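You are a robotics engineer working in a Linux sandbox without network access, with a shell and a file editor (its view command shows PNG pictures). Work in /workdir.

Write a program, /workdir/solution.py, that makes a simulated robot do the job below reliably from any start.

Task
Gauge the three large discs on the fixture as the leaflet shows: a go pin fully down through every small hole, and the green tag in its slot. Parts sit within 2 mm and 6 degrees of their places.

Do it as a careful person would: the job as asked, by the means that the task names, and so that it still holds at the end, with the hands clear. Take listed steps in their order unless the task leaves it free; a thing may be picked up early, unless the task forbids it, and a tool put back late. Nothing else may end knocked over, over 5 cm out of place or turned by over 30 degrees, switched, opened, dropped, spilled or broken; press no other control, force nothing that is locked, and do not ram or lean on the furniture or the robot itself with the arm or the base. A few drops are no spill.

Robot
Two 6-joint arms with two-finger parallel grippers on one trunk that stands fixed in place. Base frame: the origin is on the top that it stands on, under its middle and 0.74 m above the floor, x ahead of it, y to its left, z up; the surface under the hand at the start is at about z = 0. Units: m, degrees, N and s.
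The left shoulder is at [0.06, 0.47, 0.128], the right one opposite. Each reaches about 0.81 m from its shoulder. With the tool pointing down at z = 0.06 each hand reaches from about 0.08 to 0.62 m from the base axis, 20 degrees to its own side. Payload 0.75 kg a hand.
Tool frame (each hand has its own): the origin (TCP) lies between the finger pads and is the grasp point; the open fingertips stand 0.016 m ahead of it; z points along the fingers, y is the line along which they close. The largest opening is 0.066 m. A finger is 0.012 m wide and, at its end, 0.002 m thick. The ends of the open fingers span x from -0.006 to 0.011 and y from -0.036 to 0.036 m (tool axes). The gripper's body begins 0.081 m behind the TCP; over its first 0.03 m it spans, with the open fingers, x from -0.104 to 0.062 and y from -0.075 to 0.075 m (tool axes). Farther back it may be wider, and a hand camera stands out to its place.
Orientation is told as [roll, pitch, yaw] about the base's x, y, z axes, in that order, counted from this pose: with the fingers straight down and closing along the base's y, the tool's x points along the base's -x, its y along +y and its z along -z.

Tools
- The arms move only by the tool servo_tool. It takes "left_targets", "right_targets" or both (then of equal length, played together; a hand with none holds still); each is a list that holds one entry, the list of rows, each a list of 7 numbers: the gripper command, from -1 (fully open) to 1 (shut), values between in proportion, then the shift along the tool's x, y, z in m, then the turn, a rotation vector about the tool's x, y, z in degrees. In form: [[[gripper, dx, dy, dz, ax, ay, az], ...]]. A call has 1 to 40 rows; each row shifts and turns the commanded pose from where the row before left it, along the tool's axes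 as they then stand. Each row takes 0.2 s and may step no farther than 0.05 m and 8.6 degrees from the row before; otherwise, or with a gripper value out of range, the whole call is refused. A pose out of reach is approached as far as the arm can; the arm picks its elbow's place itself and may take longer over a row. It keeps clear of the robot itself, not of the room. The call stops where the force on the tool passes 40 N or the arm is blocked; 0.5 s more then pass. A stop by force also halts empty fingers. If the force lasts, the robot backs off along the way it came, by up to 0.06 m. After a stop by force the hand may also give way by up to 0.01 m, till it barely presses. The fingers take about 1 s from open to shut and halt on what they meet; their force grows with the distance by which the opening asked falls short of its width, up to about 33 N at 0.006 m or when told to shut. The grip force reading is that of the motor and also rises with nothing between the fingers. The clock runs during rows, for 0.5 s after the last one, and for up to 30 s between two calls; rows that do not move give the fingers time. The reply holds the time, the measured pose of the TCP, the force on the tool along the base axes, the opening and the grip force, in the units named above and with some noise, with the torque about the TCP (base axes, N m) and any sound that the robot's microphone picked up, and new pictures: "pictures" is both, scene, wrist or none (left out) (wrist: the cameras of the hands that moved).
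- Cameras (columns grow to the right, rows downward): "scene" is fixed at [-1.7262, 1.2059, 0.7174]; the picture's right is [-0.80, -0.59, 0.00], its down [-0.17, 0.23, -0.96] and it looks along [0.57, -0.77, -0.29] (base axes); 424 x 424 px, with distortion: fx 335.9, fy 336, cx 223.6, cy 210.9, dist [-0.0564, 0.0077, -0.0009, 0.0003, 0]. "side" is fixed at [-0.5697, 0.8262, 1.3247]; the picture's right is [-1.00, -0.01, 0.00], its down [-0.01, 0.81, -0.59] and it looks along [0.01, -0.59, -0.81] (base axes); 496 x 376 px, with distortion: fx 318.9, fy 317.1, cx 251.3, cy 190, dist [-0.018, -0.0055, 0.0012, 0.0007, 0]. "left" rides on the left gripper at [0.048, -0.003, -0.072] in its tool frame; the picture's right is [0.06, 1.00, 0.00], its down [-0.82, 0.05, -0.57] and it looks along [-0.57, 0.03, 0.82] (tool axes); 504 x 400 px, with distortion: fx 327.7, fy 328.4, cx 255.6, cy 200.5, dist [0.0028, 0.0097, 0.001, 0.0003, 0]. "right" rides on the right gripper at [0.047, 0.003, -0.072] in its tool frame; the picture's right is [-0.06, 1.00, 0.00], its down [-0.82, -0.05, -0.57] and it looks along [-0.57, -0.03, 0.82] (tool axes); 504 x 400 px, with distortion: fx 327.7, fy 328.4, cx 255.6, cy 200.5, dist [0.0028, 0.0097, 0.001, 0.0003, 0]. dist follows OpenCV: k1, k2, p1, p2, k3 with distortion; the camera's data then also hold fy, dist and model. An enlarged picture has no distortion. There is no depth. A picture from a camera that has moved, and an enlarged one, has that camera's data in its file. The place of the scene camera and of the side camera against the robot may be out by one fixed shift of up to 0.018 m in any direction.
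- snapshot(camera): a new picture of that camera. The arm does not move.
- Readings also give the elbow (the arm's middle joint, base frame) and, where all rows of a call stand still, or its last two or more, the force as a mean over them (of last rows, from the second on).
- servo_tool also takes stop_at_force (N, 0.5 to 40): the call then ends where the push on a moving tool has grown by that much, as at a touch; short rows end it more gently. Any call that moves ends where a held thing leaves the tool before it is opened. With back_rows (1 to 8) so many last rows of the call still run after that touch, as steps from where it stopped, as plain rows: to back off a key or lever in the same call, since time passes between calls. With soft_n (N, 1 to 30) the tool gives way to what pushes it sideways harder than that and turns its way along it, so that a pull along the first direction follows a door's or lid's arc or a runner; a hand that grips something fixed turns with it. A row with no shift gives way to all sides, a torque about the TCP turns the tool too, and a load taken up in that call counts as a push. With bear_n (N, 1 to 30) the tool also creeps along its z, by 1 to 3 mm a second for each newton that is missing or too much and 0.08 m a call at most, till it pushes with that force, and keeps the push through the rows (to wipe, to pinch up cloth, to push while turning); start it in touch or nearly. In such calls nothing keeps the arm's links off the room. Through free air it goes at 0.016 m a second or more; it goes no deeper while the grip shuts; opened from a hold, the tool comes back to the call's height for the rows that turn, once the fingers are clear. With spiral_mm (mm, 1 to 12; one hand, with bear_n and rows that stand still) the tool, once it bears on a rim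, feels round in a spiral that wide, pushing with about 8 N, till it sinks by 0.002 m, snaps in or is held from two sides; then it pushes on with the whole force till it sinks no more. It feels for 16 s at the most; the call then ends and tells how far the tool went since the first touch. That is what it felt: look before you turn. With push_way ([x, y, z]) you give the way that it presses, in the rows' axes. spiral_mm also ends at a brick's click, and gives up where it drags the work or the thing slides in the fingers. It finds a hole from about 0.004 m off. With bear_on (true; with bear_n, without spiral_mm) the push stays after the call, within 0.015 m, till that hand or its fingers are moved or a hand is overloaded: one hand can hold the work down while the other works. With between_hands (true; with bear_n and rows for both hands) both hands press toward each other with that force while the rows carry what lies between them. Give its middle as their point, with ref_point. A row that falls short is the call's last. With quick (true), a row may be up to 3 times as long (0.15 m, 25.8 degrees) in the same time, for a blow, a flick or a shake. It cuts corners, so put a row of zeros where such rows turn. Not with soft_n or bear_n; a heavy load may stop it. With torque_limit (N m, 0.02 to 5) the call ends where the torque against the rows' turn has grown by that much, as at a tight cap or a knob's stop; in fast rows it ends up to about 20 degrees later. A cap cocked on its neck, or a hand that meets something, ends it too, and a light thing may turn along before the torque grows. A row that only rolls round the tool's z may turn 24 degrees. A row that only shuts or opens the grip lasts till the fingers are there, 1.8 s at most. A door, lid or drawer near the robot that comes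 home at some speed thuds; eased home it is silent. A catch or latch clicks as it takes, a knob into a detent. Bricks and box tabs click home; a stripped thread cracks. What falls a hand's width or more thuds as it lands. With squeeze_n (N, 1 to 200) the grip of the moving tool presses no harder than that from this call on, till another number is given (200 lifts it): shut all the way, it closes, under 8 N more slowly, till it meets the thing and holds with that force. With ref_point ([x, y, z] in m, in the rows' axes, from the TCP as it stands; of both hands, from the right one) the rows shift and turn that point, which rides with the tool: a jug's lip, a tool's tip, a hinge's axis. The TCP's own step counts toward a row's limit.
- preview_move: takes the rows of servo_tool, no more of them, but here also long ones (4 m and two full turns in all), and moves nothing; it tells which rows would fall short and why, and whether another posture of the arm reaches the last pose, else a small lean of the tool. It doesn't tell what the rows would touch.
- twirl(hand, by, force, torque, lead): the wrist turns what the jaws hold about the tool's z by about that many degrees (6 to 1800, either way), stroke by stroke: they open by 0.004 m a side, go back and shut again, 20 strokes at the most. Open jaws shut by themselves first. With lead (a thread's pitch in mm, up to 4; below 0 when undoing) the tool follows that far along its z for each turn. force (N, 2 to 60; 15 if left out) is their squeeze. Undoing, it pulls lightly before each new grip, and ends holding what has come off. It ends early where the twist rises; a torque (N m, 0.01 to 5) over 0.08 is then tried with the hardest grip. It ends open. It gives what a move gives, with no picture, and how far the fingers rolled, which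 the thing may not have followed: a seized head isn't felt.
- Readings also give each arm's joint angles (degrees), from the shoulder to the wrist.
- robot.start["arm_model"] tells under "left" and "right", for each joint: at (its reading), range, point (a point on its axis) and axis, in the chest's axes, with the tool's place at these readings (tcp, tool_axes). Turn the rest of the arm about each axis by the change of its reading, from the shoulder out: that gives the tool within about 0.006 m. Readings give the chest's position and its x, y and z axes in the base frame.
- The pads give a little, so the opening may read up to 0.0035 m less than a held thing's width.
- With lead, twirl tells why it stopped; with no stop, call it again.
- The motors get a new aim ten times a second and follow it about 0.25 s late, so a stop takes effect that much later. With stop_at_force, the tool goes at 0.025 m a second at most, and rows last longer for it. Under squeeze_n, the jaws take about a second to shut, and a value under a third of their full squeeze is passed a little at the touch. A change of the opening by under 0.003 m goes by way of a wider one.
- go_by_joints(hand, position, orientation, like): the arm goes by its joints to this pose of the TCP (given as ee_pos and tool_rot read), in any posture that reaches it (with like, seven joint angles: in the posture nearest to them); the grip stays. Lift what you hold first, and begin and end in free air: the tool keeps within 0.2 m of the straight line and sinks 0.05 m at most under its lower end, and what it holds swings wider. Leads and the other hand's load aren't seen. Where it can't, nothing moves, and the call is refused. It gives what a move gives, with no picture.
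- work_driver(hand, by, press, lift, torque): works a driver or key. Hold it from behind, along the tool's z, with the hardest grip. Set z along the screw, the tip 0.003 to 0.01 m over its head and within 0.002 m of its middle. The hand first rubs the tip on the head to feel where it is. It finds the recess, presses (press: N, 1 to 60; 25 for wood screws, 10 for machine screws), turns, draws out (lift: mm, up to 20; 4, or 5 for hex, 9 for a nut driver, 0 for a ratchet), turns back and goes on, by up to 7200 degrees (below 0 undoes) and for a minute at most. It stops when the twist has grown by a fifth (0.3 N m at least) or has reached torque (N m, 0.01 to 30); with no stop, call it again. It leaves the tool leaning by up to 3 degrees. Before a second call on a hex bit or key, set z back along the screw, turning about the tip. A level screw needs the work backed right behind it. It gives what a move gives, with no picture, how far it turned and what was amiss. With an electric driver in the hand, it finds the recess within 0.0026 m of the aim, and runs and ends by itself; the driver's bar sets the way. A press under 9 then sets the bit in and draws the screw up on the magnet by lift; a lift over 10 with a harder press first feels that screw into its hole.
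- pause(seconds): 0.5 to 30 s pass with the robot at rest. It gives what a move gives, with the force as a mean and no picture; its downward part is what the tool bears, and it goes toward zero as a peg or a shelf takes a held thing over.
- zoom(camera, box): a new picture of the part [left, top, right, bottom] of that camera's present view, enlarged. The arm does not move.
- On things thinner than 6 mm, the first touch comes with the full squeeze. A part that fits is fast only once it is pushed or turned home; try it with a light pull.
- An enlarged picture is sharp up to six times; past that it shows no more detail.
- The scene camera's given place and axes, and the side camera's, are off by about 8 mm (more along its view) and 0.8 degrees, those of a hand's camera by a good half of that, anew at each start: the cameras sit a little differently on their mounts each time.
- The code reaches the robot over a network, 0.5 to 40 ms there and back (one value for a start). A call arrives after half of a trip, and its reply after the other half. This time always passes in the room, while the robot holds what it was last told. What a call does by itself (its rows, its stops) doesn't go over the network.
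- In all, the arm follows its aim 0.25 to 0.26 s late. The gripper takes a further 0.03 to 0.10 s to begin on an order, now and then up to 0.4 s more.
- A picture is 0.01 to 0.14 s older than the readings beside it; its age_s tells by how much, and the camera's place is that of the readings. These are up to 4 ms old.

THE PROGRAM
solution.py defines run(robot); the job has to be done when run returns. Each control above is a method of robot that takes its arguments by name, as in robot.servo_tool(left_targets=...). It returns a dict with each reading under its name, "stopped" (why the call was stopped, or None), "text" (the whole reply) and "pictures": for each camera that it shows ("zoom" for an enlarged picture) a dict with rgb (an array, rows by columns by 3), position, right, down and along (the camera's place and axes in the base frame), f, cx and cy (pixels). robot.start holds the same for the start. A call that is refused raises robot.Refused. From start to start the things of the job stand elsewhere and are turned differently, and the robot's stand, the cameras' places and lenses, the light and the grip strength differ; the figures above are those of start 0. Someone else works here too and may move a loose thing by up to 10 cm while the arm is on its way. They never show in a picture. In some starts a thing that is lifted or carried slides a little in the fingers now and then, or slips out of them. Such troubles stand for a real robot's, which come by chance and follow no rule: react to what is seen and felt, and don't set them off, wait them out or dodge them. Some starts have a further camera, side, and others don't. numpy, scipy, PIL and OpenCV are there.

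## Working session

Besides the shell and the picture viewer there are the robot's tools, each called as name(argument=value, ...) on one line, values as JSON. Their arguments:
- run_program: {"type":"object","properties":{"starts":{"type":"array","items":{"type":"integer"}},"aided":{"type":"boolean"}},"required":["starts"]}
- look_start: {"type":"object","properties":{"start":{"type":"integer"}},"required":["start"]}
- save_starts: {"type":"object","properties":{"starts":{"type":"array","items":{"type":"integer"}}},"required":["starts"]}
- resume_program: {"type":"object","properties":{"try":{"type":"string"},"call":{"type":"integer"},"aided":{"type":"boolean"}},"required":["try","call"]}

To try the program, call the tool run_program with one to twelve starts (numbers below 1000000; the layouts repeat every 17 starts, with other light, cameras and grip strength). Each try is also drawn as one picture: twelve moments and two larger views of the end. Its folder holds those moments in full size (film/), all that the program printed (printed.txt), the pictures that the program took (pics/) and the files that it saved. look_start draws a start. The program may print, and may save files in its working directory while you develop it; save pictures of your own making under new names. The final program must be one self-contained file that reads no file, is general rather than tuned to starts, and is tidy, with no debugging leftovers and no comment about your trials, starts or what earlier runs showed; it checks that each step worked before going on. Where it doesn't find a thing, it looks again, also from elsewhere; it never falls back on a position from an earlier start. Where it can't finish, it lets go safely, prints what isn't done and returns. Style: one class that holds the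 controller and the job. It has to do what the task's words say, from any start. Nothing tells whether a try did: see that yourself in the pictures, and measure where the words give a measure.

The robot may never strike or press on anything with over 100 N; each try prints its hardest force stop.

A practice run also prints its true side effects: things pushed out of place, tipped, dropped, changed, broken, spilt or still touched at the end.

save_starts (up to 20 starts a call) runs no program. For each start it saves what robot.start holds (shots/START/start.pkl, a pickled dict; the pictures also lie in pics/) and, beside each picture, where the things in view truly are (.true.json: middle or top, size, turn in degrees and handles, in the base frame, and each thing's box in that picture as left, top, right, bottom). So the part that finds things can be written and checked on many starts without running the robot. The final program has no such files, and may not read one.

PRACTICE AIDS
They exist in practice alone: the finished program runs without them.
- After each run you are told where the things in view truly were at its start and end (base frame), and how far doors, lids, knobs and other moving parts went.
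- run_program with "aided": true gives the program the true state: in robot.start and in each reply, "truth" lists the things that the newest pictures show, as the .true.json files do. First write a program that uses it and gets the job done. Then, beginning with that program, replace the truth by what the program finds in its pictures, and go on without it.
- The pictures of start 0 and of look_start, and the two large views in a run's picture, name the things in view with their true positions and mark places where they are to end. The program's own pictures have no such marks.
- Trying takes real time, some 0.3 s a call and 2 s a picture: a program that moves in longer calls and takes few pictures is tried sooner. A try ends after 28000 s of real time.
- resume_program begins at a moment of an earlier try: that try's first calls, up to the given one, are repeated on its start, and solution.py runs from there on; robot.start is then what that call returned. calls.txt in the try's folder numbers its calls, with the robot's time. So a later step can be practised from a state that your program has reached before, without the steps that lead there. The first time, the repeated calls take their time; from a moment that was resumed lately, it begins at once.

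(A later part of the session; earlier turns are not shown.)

```bash
cd /workdir && cat src/a_head.py
```

```text
"""Hole check: a disc and three go pins on each nest of the fixture, then the tag in its slot.

Lengths are in mm and angles in degrees; poses are 4 x 4 matrices. All things are found by
laying their outlines over the pictures of the hand cameras. The same pictures tell how far
each arm truly is from its readings.
"""
from functools import lru_cache
from itertools import product
from types import SimpleNamespace

import cv2
import numpy as np
from numpy.linalg import inv, norm
from scipy.ndimage import gaussian_filter1d, maximum_filter1d
from scipy.spatial.transform import Rotation

HANDS = ("left", "right")
SIDE = {"left": 1.0, "right": -1.0}

# The arm and its hand.
UPPER_ARM, ELBOW_CRANK, FOREARM, HAND = 305.85, 11.227, 300.0, 199.7
JOINT_LOW = np.array([-170.0, -100.0, 35.0, -120.0, 12.0, -168.0])
JOINT_HIGH = np.array([170.0, 66.0, 167.0, 120.0, 122.0, 168.0])
OPEN = 66.0
FINGERTIP = 16.0
FINGERTIPS = np.array([(x, 0, FINGERTIP) for x in (-1.5, 3.5, 8.5)])
PINCH = np.array([2.5, 0.0, 8.0])
GRIPPER_BODY = np.array([(x, y, -81) for x in np.linspace(-104, 62, 13) for y in np.linspace(-75, 75, 11)
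                         if abs(x) < 40 or abs(y) < 35] + [(0, 0, -HAND)])

# The parts, each with its origin in the middle of its foot.
DISC_RADIUS, DISC_HEIGHT, HOLE_CIRCLE, HOLE_RADIUS = 21.9, 5.0, 15.73, 3.04
PIN_LENGTH, SHANK_LENGTH, SHANK_RADIUS, HANDLE_RADIUS = 50.0, 18.0, 2.62, 5.9
TAG_HALF_WIDTH, TAG_HALF_THICK, TAG_HEIGHT = 25.0, 1.1, 56.0
TAG_PRINT = [(0, y, z) for y in range(-18, 19) for z in range(33, 52, 2)]

# The three stations: half depth, half width and height of the plate, and the places on it.
PLATES = {"fixture": (42.0, 150.0, 16.7), "rack": (57.5, 57.5, 16.5), "stand": (72.5, 75.0, 9.2)}
NESTS = ((0.0, 110.0), (0.0, 30.0), (0.0, -50.0))
NEST_RADIUS, NEST_TOP, SPIGOT_TOP = 20.75, 32.0, 40.4
SLOT, SLOT_TOP, SLOT_FLOOR = (10.0, -113.0), 34.0, 20.0
PEGS = ((40.0, 40.0), (-35.0, 40.0), (-35.0, -40.0))
PEG_SEAT, PEG_TOP = 23.7, 31.1
TAG_HOLDER, TAG_HOLDER_TOP, TAG_HOLDER_FLOOR = (40.0, -38.0), 22.0, 13.0
RACK_HOLES = tuple((x, y) for x in (-36.0, 0.0, 36.0) for y in (-36.0, 0.0, 36.0))
RACK_FLOOR = 5.0


# ---------------------------------------------------------------- poses and the arm

def pose(shift=(0, 0, 0), turn=(0, 0, 0)):
    """The pose with that origin and that rotation vector."""
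    result = np.eye(4)
    result[:3, :3] = Rotation.from_rotvec(np.radians(turn)).as_matrix()
    result[:3, 3] = shift
    return result


def twist(of):
    """Shift and rotation vector of a pose."""
    return np.r_[of[:3, 3], np.degrees(Rotation.from_matrix(of[:3, :3]).as_rotvec())]


def upright(xy, z=0.0, yaw=0.0):
    return pose((xy[0], xy[1], z), (0, 0, yaw))


def raised(of, by):
    return pose((0, 0, by)) @ of


def carry(by, points):
    return np.asarray(points, float) @ by[:3, :3].T + by[:3, 3]


def wrap(angle, period=360.0):
    return (angle + period / 2) % period - period / 2


def bearing(vector):
    return np.degrees(np.arctan2(vector[1], vector[0]))


def towards(angle):
    return np.array([np.cos(np.radians(angle)), np.sin(np.radians(angle))])


def tilt(of):
    return np.degrees(np.arccos(np.clip(of[2, 2], -1, 1)))


def hand_pose(point, heading, lean):
    """The tool pinching at a point, its fingers leaning from plumb towards a heading."""
    return pose(point, (0, 0, heading)) @ pose(turn=(0, 180 - lean, 0)) @ pose(-PINCH)


def forward(arm, q):
    """The tool's pose at six joint angles."""
    spin = -SIDE[arm.name]
    upper, fore = np.radians([q[1] + ELBOW_CRANK, q[1] + q[2]])
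    wrist = (UPPER_ARM * np.sin(upper) + FOREARM * np.sin(fore), 0,
             UPPER_ARM * np.cos(upper) + FOREARM * np.cos(fore))
    hand = np.eye(4)
    hand[:3, :3] = Rotation.from_euler("ZYZ", [spin * q[3], q[4], spin * q[5]], True).as_matrix()
    hand[:3, 3] = HAND * hand[:3, 2]
    return pose(arm.shoulder, (0, 0, spin * q[0])) @ pose(wrist, (0, q[1] + q[2], 0)) @ hand


def inverse(arm, tool):
    """The six joint angles for a pose of the tool, with the elbow up."""
    spin = -SIDE[arm.name]
    wrist = tool[:3, 3] - HAND * tool[:3, 2] - arm.shoulder
    cosine = (wrist @ wrist - UPPER_ARM ** 2 - FOREARM ** 2) / (2 * UPPER_ARM * FOREARM)
    bend = np.arccos(np.clip(cosine, -1, 1))
    upper = (np.arctan2(norm(wrist[:2]), wrist[2])
             - np.arctan2(FOREARM * np.sin(bend), UPPER_ARM + FOREARM * np.cos(bend)))
    waist, upper, bend = bearing(wrist), np.degrees(upper), np.degrees(bend)
    forearm = Rotation.from_euler("ZY", [waist, upper + bend], True)
    roll, pitch, turn = (forearm.inv() * Rotation.from_matrix(tool[:3, :3])).as_euler("ZYZ", True)
    return np.array([spin * waist, upper - ELBOW_CRANK, bend + ELBOW_CRANK,
                     spin * roll, pitch, spin * turn])


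# ---------------------------------------------------------------- outlines of the things
# A shape is a list of edges and a list of convex solids that may hide them. Each row of an
# edge is a point, the way along the edge, the contrast (1: brighter on its left, -1: darker,
# 0: either) and how far off the model may be there. Each row of a solid is a bounding plane.

def ring(xy, z, radius, contrast=0, slop=0.1, count=None):
    angle = np.linspace(0, 2 * np.pi, count or int(12 + 2.5 * radius), endpoint=False)
    c, s, one = np.cos(angle), np.sin(angle), np.ones_like(angle)
    return np.c_[xy[0] + radius * c, xy[1] + radius * s, z * one, -s, c, 0 * one,
                 contrast * one, slop * one]


def stroke(start, end, contrast=0, slop=0.1, spacing=2.5):
    start, way = np.asarray(start, float), np.subtract(end, start)
    count = max(int(norm(way) / spacing) + 1, 4)
    points = start + np.outer((np.arange(count) + 0.5) / count, way)
    return np.c_[points, np.tile(np.r_[way / norm(way), contrast, slop], (count, 1))]


def frame(xy, z, half_x, half_y, contrast=0, slop=0.1, corner=0.0, spacing=2.5):
    """A level rectangle without its corners."""
    ends = [np.array([xy[0] + i * half_x, xy[1] + j * half_y, z])
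            for i, j in ((-1, -1), (1, -1), (1, 1), (-1, 1), (-1, -1))]
    cuts = [corner * (b - a) / norm(b - a) for a, b in zip(ends, ends[1:])]
    return np.vstack([stroke(a + cut, b - cut, contrast, slop, spacing)
                      for a, b, cut in zip(ends, ends[1:], cuts)])


def rod(eye, radius, low, high, slop):
    """The outline of a cylinder round the z axis. Each end is its z, its radius and the z where its chamfer begins."""
    half = np.degrees(np.arccos(min(radius / norm(eye[:2]), 1.0)))
    sides = [radius * towards(bearing(eye) + sign * half) for sign in (-1, 1)]
    edges = [stroke((*xy, low[2]), (*xy, high[2]), 0, slop, 1.5) for xy in sides]
    for z, end_radius, shoulder in (low, high):
        outer, inner = ring((0, 0), shoulder, radius, 0, 1.5 * slop, 28), ring((0, 0), z, end_radius, 0, 1.5 * slop, 28)
        out, sight = outer[:, :2] / radius, eye - outer[:, :3]
        sideways = (out * sight[:, :2]).sum(1)
        endways = np.sign(z - shoulder) * sight[:, 2]
        chamfer_seen = sideways * abs(z - shoulder) + endways * (radius - end_radius) > 0
        edges += [outer[chamfer_seen != (sideways > 0)], inner[chamfer_seen != (endways > 0)]]
    return edges


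def drum(xy, low, high, radius):
    sides = [(*towards(a), 0, -radius - towards(a) @ xy) for a in range(0, 360, 20)]
    return np.array(sides + [(0, 0, -1, low), (0, 0, 1, -high)])


def block(xy, low, high, half_x, half_y):
    return np.array([(1, 0, 0, -xy[0] - half_x), (-1, 0, 0, xy[0] - half_x),
                     (0, 1, 0, -xy[1] - half_y), (0, -1, 0, xy[1] - half_y),
                     (0, 0, -1, low), (0, 0, 1, -high)], float)


def hole_places(xy=(0.0, 0.0)):
    return [np.add(xy, HOLE_CIRCLE * towards(angle)) for angle in (120, 0, 240)]


def disc_shape(eye):
    """Rim, bore and small holes. Only the upper face has a dark recess round the bore."""
    z, bore = (DISC_HEIGHT, 8.92) if eye[2] > 0 else (0.0, 6.2)
    near, far = (ring((0, 0), abs(face - 0.15), DISC_RADIUS - 0.15, 0, 0.2) for face in (z, DISC_HEIGHT - z))
    sight = eye - far[:, :3]
    far = far[(far[:, :2] * sight[:, :2]).sum(1) > 0.3 * DISC_RADIUS * norm(sight, axis=1)]
    edges = [np.vstack([near, far]), ring((0, 0), z, bore, -bool(z), 0.05)]
    edges += [ring(xy, z, HOLE_RADIUS, 0, 0.05) for xy in hole_places()]
    return edges, [drum((0, 0), 0, DISC_HEIGHT, DISC_RADIUS)]


def pin_shape(eye):
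    edges = rod(eye, SHANK_RADIUS, (0, 1.3, 2), (SHANK_LENGTH + 2, 1, SHANK_LENGTH), 0.06)
    edges += rod(eye, HANDLE_RADIUS, (SHANK_LENGTH, 4.6, SHANK_LENGTH + 1.3), (PIN_LENGTH, 5.2, PIN_LENGTH - 0.7), 0.12)
    return edges, [drum((0, 0), SHANK_LENGTH + 1.3, PIN_LENGTH - 0.7, HANDLE_RADIUS),
                   drum((0, 0), 2, SHANK_LENGTH, SHANK_RADIUS)]


def tag_shape(eye):
    near_x, near_y = np.copysign([TAG_HALF_THICK, TAG_HALF_WIDTH], eye[:2])
    edges = [frame((0, 0), z, TAG_HALF_THICK, TAG_HALF_WIDTH, 0, 0.15, 0.3, 5) for z in (0, TAG_HEIGHT)]
    edges += [stroke((*xy, 1), (*xy, TAG_HEIGHT - 1), 0, 0.15, 5) for xy in ((near_x, -near_y), (-near_x, near_y))]
    return edges, [block((0, 0), 0, TAG_HEIGHT, TAG_HALF_THICK, TAG_HALF_WIDTH)]


DISC_TURNS = [pose(turn=(0, 0, turn)) for turn in sorted(range(-60, 60, 10), key=abs)]
PART_SHAPES = {"disc": disc_shape, "pin": pin_shape, "tag": tag_shape}
# The corners of each part's body; a pin's body is its handle.
BODIES = {"disc": np.vstack([ring((0, 0), z, DISC_RADIUS, count=20)[:, :3] for z in (0, DISC_HEIGHT)]),
          "pin": np.vstack([ring((0, 0), z, HANDLE_RADIUS, count=12)[:, :3] for z in (SHANK_LENGTH + 0.7, PIN_LENGTH - 0.3)]),
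          "tag": np.array([(x, y, z) for x in (-1, 1) for y in (-1, 0, 1) for z in (0, 0.5, 1)])
          * (TAG_HALF_THICK, TAG_HALF_WIDTH, TAG_HEIGHT)}
MIDDLES = {kind: pose(corners.mean(0)) for kind, corners in BODIES.items()}


def station_shape(name):
    half_x, half_y, top = PLATES[name]
    edges = [frame((0, 0), top, half_x, half_y, 0 if name == "fixture" else 1, 0.25, 4)]
    solids = [block((0, 0), 0, top, half_x, half_y)]
    if name == "fixture":
        for xy in NESTS:
            edges += [ring(xy, NEST_TOP, NEST_RADIUS, 1, 0.12), ring(xy, SPIGOT_TOP, 4.25, 0, 0.2)]
            edges += [ring(hole, NEST_TOP, 2.8, -1) for hole in hole_places(xy)]
            solids += [drum(xy, 0, NEST_TOP, NEST_RADIUS), drum(xy, top, SPIGOT_TOP, 6)]
        edges += [frame(SLOT, SLOT_TOP, 9, 31, 1, 0.25, 3), frame(SLOT, SLOT_TOP, 1.55, 25.6, -1, 0.25)]
        solids.append(block(SLOT, top, SLOT_TOP, 9, 31))
    elif name == "stand":
        for xy in PEGS:
            edges.append(ring(xy, PEG_TOP, 4.25))
            solids += [drum(xy, top, PEG_SEAT, 12), drum(xy, top, PEG_TOP, 5)]
        edges.append(frame(TAG_HOLDER, TAG_HOLDER_TOP, 9, 31, 0, 0.3, 3))
        solids.append(block(TAG_HOLDER, top, TAG_HOLDER_TOP, 9, 31))
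    else:
        edges += [ring(xy, top + 0.3, 3.3, -1, 0.15) for xy in RACK_HOLES]
    if name != "fixture":
        edges.append(frame((0, 0), 0.3, half_x, half_y, 0, 0.4, 4))
    return edges, solids


def placed(shape, at):
    edges = [np.c_[carry(at, e[:, :3]), e[:, 3:6] @ at[:3, :3].T, e[:, 6:]] for e in shape[0]]
    return edges, [solid @ inv(at) for solid in shape[1]]


def finger_outline(opening, side):
    """Corners of a finger's outline as the hand camera sees it, in the tool's frame."""
    y = opening / 2 - 0.075
    corners = np.array([(17.2, y + 22.1, -29), (8.53, y + 1.6, FINGERTIP), (8.53, y, FINGERTIP),
                        (-1.47, y, FINGERTIP), (-21.4, y + 5.6, -39)])
    return corners * (1, side, 1)


@lru_cache
def hand_points(opening):
    """Points on the outside of the fingers and of the gripper's body, in the tool's frame."""
    tip = np.array([corner + (0, y, 0) for corner in FINGERTIPS for y in (0, 2)])
    root = np.array([(x, y, -45) for x in (-23, 0, 20) for y in (6, 29)])
    finger = np.linspace(tip, root, 8).reshape(-1, 3) + (0, opening / 2, 0)
    return np.vstack([finger, finger * (1, -1, 1), GRIPPER_BODY])


def gaps(points, solids):
    """How far each solid is from the nearest of the points; below 0 where one lies inside it."""
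    starts = np.cumsum([0] + [len(solid) for solid in solids[:-1]])
    planes = np.vstack(solids)
    return np.maximum.reduceat(planes[:, :3] @ points.T + planes[:, 3:], starts).min(1)


def crowding(points, solids):
    """A cost that passes 1 where a point touches a solid."""
    return np.exp(-gaps(points, solids) / 2.5).sum()


# ---------------------------------------------------------------- pictures

def make_view(picture):
    rgb = cv2.GaussianBlur(np.asarray(picture["rgb"], np.float32), (0, 0), 0.6)
    softer = cv2.GaussianBlur(rgb, (0, 0), 1.6)
    return SimpleNamespace(
        rgb=rgb, soft=cv2.GaussianBlur(rgb, (0, 0), 1.0), free=np.ones(rgb.shape[:2], np.uint8),
        slopes=[cv2.Sobel(softer, -1, *order, scale=0.125) for order in ((1, 0), (0, 1))],
        focal=np.array([picture["f"], picture.get("fy", picture["f"])]),
        centre=np.array([picture["cx"], picture["cy"]]), dist=picture.get("dist", np.zeros(5)))


def project(view, points):
    """Pixels of points given in the camera's frame."""
    x, y = np.moveaxis(points[..., :2] / np.maximum(points[..., 2:], 1.0), -1, 0)
    k1, k2, p1, p2, _ = view.dist
    r2 = np.minimum(x * x + y * y, 1.5)
    near = r2 < 1.5
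    scale = 1 + k1 * r2 + k2 * r2 * r2
    bent = np.stack([x * scale + near * (2 * p1 * x * y + p2 * (r2 + 2 * x * x)),
                     y * scale + near * (2 * p2 * x * y + p1 * (r2 + 2 * y * y))], -1)
    return np.clip(view.centre + view.focal * bent, -2e4, 2e4)


def sample(image, pixels, border=cv2.BORDER_CONSTANT):
    """Values of an image at a grid or a list of pixels."""
    grid = np.asarray(pixels, np.float32)
    values = cv2.remap(image, grid.reshape(len(grid), -1, 2), None, cv2.INTER_LINEAR, None, border)
    return values.reshape(grid.shape[:-1] + image.shape[2:])


def silhouette(view, corners):
    return cv2.convexHull(project(view, corners).round().astype(np.int32))


def cover(view, polygon):
    """Mark a polygon of pixels, and a margin round it, as not free."""
    cv2.fillPoly(view.free, [polygon], 0)
    cv2.polylines(view.free, [polygon], True, 0, int(4 + view.focal[0] / 100))
    for slope in view.slopes:
        slope[view.free == 0] = 0


def colours(view, pixels):
    """Which pixels are free, which of these show the blue bench and which something green, and their shade."""
    red, green, blue = np.moveaxis(sample(view.soft, pixels) + 1, -1, 0)
    free = sample(view.free, pixels) > 0
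    return SimpleNamespace(free=free, bench=free & (blue > 1.45 * red) & (blue > 1.1 * green),
                           green=free & (green > 1.13 * blue) & (green > 1.04 * red), shade=green)


def green_patches(view):
    """A picture in which each patch of green has its own number, and the sizes of the patches."""
    green = colours(view, np.indices(view.free.shape[::-1]).T).green
    numbers = cv2.connectedComponents(np.uint8(green))[1]
    return numbers, np.bincount(numbers.ravel())


def overlap(view, corners):
    """How well, from 0 to 1, a body's silhouette agrees with the green patches that it touches."""
    numbers, sizes = view.patches
    inside = cv2.fillConvexPoly(np.zeros_like(view.free), silhouette(view, corners), 1) & view.free
    hits = np.bincount(numbers[inside > 0], minlength=len(sizes))
    return hits[1:].sum() / (hits[0] + sizes[1:][hits[1:] > 0].sum() + 30)


def unhidden(points, eye, solids):
    """Which points the eye sees past the solids."""
    seen = np.ones(len(points), bool)
    for solid in solids:
        at_eye = solid[:, :3] @ eye + solid[:, 3] + 0.25
        rate = (points - eye) @ solid[:, :3].T
        rate[np.abs(rate) < 1e-9] = 1e-9
        crossing = -at_eye / rate
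        enters = np.where(rate < 0, crossing, 0).max(1)
        leaves = np.where(rate > 0, crossing, 1).min(1)
        seen &= enters >= np.minimum(leaves, 1)
    return seen


def visible_edges(view, edges, at):
    """The rows of edges that lie in the free part of a view, their pixels and left normals."""
    points = carry(at, edges[:, :3])
    pixels = project(view, points)
    along = project(view, carry(at, edges[:, :3] + 0.1 * edges[:, 3:6])) - pixels
    length = norm(along, axis=1) + 1e-9
    size = np.array(view.free.shape[::-1])
    keep = np.all((pixels > 3) & (pixels < size - 4), 1) & (points[:, 2] > 15)
    keep &= length * points[:, 2] / view.focal[0] > 0.015
    if keep.any():
        keep &= sample(view.free, pixels) > 0
    normals = along[:, ::-1] * (1, -1) / length[:, None]
    return edges[keep], pixels[keep], normals[keep]


def edges_across(view, pixels, normals, contrast, reach):
    """Offsets and strengths of the four clearest steps in colour along each normal."""
    steps = np.arange(-np.ceil(reach) - 3, np.ceil(reach) + 3.1, 0.5)
    line = pixels[:, None] + steps[:, None] * normals[:, None]
    aside = normals[:, None, ::-1] * (1, -1)
    colour = sum(sample(view.rgb, line + k * aside, cv2.BORDER_REPLICATE) for k in (-1, 0, 1)) / 3
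    slope = 2 * gaussian_filter1d(colour, 1.4, axis=1, order=1)
    strength = norm(slope, axis=2) / np.sqrt(3)
    before, after = np.roll(strength, 1, 1), np.roll(strength, -1, 1)
    peak = (strength > before) & (strength >= after) & (np.abs(steps) <= reach + 1)
    peak &= (strength > 1.8) & (strength > 0.3 * maximum_filter1d(strength, 21, axis=1))
    peak &= (contrast[:, None] * slope.sum(2) >= 0) & (sample(view.free, line) > 0)
    offsets = steps + 0.25 * (before - after) / np.minimum(before + after - 2 * strength, -1e-6)
    best = np.argsort(-strength * peak, axis=1)[:, :4]
    return np.take_along_axis(offsets * peak, best, 1), np.take_along_axis(strength * peak, best, 1)


def outline(view, shape, at):
    edges = np.vstack(shape[0])
    return visible_edges(view, edges[unhidden(edges[:, :3], inv(at)[:3, 3], shape[1])], at)


def evidence(view, edges, grid, normals):
    """From 0 to 1, how clearly each row of edges shows at each pixel in its row of the grid."""
    gx, gy = (sample(slope, grid) for slope in view.slopes)
    nx, ny = normals.astype(np.float32).T[:, :, None, None]
    slope, skew = gx * nx + gy * ny, gx * ny - gy * nx
    strength = np.maximum(norm(slope, axis=2) - norm(skew, axis=2), 0)
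    strength *= edges[:, 6:7] * slope.sum(2) >= 0
    return strength / (strength + 6)


def slide_onto(view, shape, at, reach):
    """Shift a shape across the view, by up to reach pixels, to where most edges lie under it."""
    edges, pixels, normals = outline(view, shape, at)
    if len(edges) < 10:
        return at
    depth = carry(at, edges[:, :3])[:, 2]
    ticks = np.arange(-(reach // 2), reach // 2 + 1) * 2.0
    shifts = np.stack(np.meshgrid(ticks, ticks), -1).reshape(-1, 2)
    grid = pixels[:, None] + shifts * (np.median(depth) / depth)[:, None, None]
    score = evidence(view, edges, grid, normals).sum(0) * (1 - 0.1 * (norm(shifts, axis=1) / reach) ** 2)
    return pose((*(shifts[score.argmax()] * np.median(depth) / view.focal), 0)) @ at


def clearness(view, shape, at, length):
    """From 0 to about 1, how clearly and how much of an outline of about that length shows."""
    edges, pixels, normals = outline(view, shape, at)
    if len(edges) == 0:
        return 0.0
    spaced = np.unique(pixels * at[2, 3] / view.focal // 2, axis=0, return_index=True)[1]
    return 2 * evidence(view, edges, pixels[:, None], normals)[spaced].sum() / (len(spaced) + length / 2)


def fit_shape(views, shape, at, doubt, pivot=np.eye(4), reaches=(8, 4, 2), expected=None):
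    """Refine the pose of a shape in the camera's frame so that its edges lie on those seen.

    doubt is how far it may be from the expected pose, along and about the pivot's axes.
    Gives the pose, its covariance at the pivot, and the number and share of edges that fit.
    """
    all_edges = np.vstack(shape[0])
    expected = at if expected is None else expected
    prior = np.diag(1.0 / np.square(doubt))
    for reach in reaches:
        in_sight = all_edges[unhidden(all_edges[:, :3], inv(at)[:3, 3], shape[1])]
        nudged = [at @ pivot @ pose(d[:3], d[3:]) @ inv(pivot) for d in 0.01 * np.eye(6)]
        found = []
        for view in views:
            edges, pixels, normals = visible_edges(view, in_sight, at)
            if len(edges) == 0:
                continue
            span = reach * np.sqrt(view.focal[0] / 330)
            rates = [((project(view, carry(p, edges[:, :3])) - pixels) * normals).sum(1) / 0.01
                     for p in nudged]
            blur = np.hypot(0.35, edges[:, 7] * view.focal[0] / carry(at, edges[:, :3])[:, 2])
            found.append((*edges_across(view, pixels, normals, edges[:, 6], span),
                          np.transpose(rates), blur, np.full(len(edges), span)))
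        if sum(len(item[0]) for item in found) < 12:
            return SimpleNamespace(pose=at, covariance=inv(prior), count=0, misses=0, share=0.0, surprise=0.0)
        offsets, strength, rates, blur, span = (np.concatenate(c) for c in zip(*found))
        so_far = twist(inv(pivot) @ inv(expected) @ at @ pivot)
        step = np.zeros(6)
        for share in (0.5, 0.4, 0.3, 0.2, 0.15, 0.1):
            width = np.hypot(blur, share * span)[:, None]
            miss = offsets - (rates @ step)[:, None]
            weight = strength / (strength + 4) * np.exp(-0.25 * (miss / width) ** 2)
            weight /= (weight.sum(1, keepdims=True) + 0.15) * 3 * width ** 2
            information = rates.T @ (rates * weight.sum(1)[:, None]) + prior
            step = np.linalg.solve(information, rates.T @ (weight * offsets).sum(1) - prior @ so_far)
        at = at @ pivot @ pose(step[:3], step[3:]) @ inv(pivot)
    fits = ((np.abs(offsets - (rates @ step)[:, None]) < 2 * blur[:, None]) & (strength > 0)).any(1)
    return SimpleNamespace(pose=at, covariance=inv(information), count=fits.sum(), misses=(~fits).sum(),
                           share=fits.mean(), surprise=np.square((so_far + step) / doubt).sum())


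def merit(fit):
    """How strongly the edges speak for a fit, less how unlikely its pose was."""
    return fit.count - 2 * fit.misses - 1.5 * fit.surprise


def judge(view, kind, shape, at):
    """A score up to about 1 for how well a part's outline and colour show at a pose."""
    if kind == "disc":
        facing = abs(at[:3, 2] @ at[:3, 3]) > 0.4 * norm(at[:3, 3])
        return clearness(view, shape, at, 260) * facing * sample(view.free, project(view, at[None, :3, 3]))[0]
    return 0.65 * clearness(view, shape, at, 130) + 0.35 * overlap(view, carry(at, BODIES[kind]))


def fit_loose(views, kind, shape, at):
    """Fit a part that may lie any way up, from a rough pose. Gives its score and its pose."""
    view, middle, doubt = views[-1], MIDDLES[kind], [12, 12, 12, 10, 10, 0.1 if kind == "pin" else 10]
    at = fit_shape(views[:1], shape, at, doubt, middle, (5, 3)).pose
    edges, solids = PART_SHAPES[kind](inv(at)[:3, 3])
    if kind == "disc":
        recess = [edges.pop(1)], []
        at = max(at @ DISC_TURNS, key=lambda turned: judge(views[0], kind, (edges, solids), turned))
    at = fit_shape(views, (edges, solids), at, doubt, middle, (5, 4, 3, 2)).pose
    flipped = at @ middle @ pose(turn=(180, 0, 0)) @ inv(middle)
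    if kind == "tag" and abs(inv(at)[0, 3]) > 0.2 * norm(at[:3, 3]):
        at = max(at, flipped, key=lambda way: sample(view.rgb, project(view, carry(way, TAG_PRINT))).std(0).sum())
    elif kind == "disc" and inv(at)[2, 3] > 0 and clearness(view, recess, at, 60) < 0.2:
        at = flipped
    return judge(view, kind, PART_SHAPES[kind](inv(at)[:3, 3]), at), at


def plate_candidates(view, camera, name, around):
    """Likely poses of a station's plate: patches of its size and shade that the bench surrounds."""
    half_x, half_y, top = PLATES[name]
    cell = 3.0
    ticks = np.arange(-130, 131) * cell
    xs, ys = np.meshgrid(around[0] + ticks, around[1] + ticks)
    seen = colours(view, project(view, carry(inv(camera), np.stack([xs, ys, np.full_like(xs, top)], -1))))
    if seen.bench.sum() < 100:
        return []
    pale = seen.shade > np.median(seen.shade[seen.bench])
    match = np.where(pale == (name != "fixture"), 1.0, 0.3 if name == "fixture" else -0.3)
    inside = (seen.free * np.where(seen.bench, -1.0, match)).astype(np.float32)
    outside = (seen.free * np.where(seen.bench, 0.5, -2.0)).astype(np.float32)
    reach = int(np.hypot(half_x + 18, half_y + 18) / cell) + 1
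    u, v = np.meshgrid(*[np.arange(-reach, reach + 1) * cell] * 2)
    found = []
    for yaw in range(-90, 90, 4):
        c, s = towards(yaw)
        beyond = np.maximum(np.abs(c * u + s * v) - half_x, np.abs(c * v - s * u) - half_y)
        plate, border = np.float32(beyond < 0), np.float32((beyond > 3) & (beyond < 18))
        score = (cv2.filter2D(inside, -1, plate) + cv2.filter2D(outside, -1, border)) / plate.sum()
        peaks = (score == cv2.dilate(score, np.ones((25, 25)))) & (score > 0.35)
        found += [(s, x, y, yaw) for s, x, y in zip(score[peaks], xs[peaks], ys[peaks])]
    kept = []
    for _, x, y, yaw in sorted(found, reverse=True):
        if len(kept) < 3 and all(np.hypot(x - k[0], y - k[1]) > 60 for k in kept):
            kept.append((x, y, yaw))
    turns = range(0, 360, 180 if name == "fixture" else 90)
    return [upright((x, y), 0, yaw + turn) for x, y, yaw in kept for turn in turns]
```

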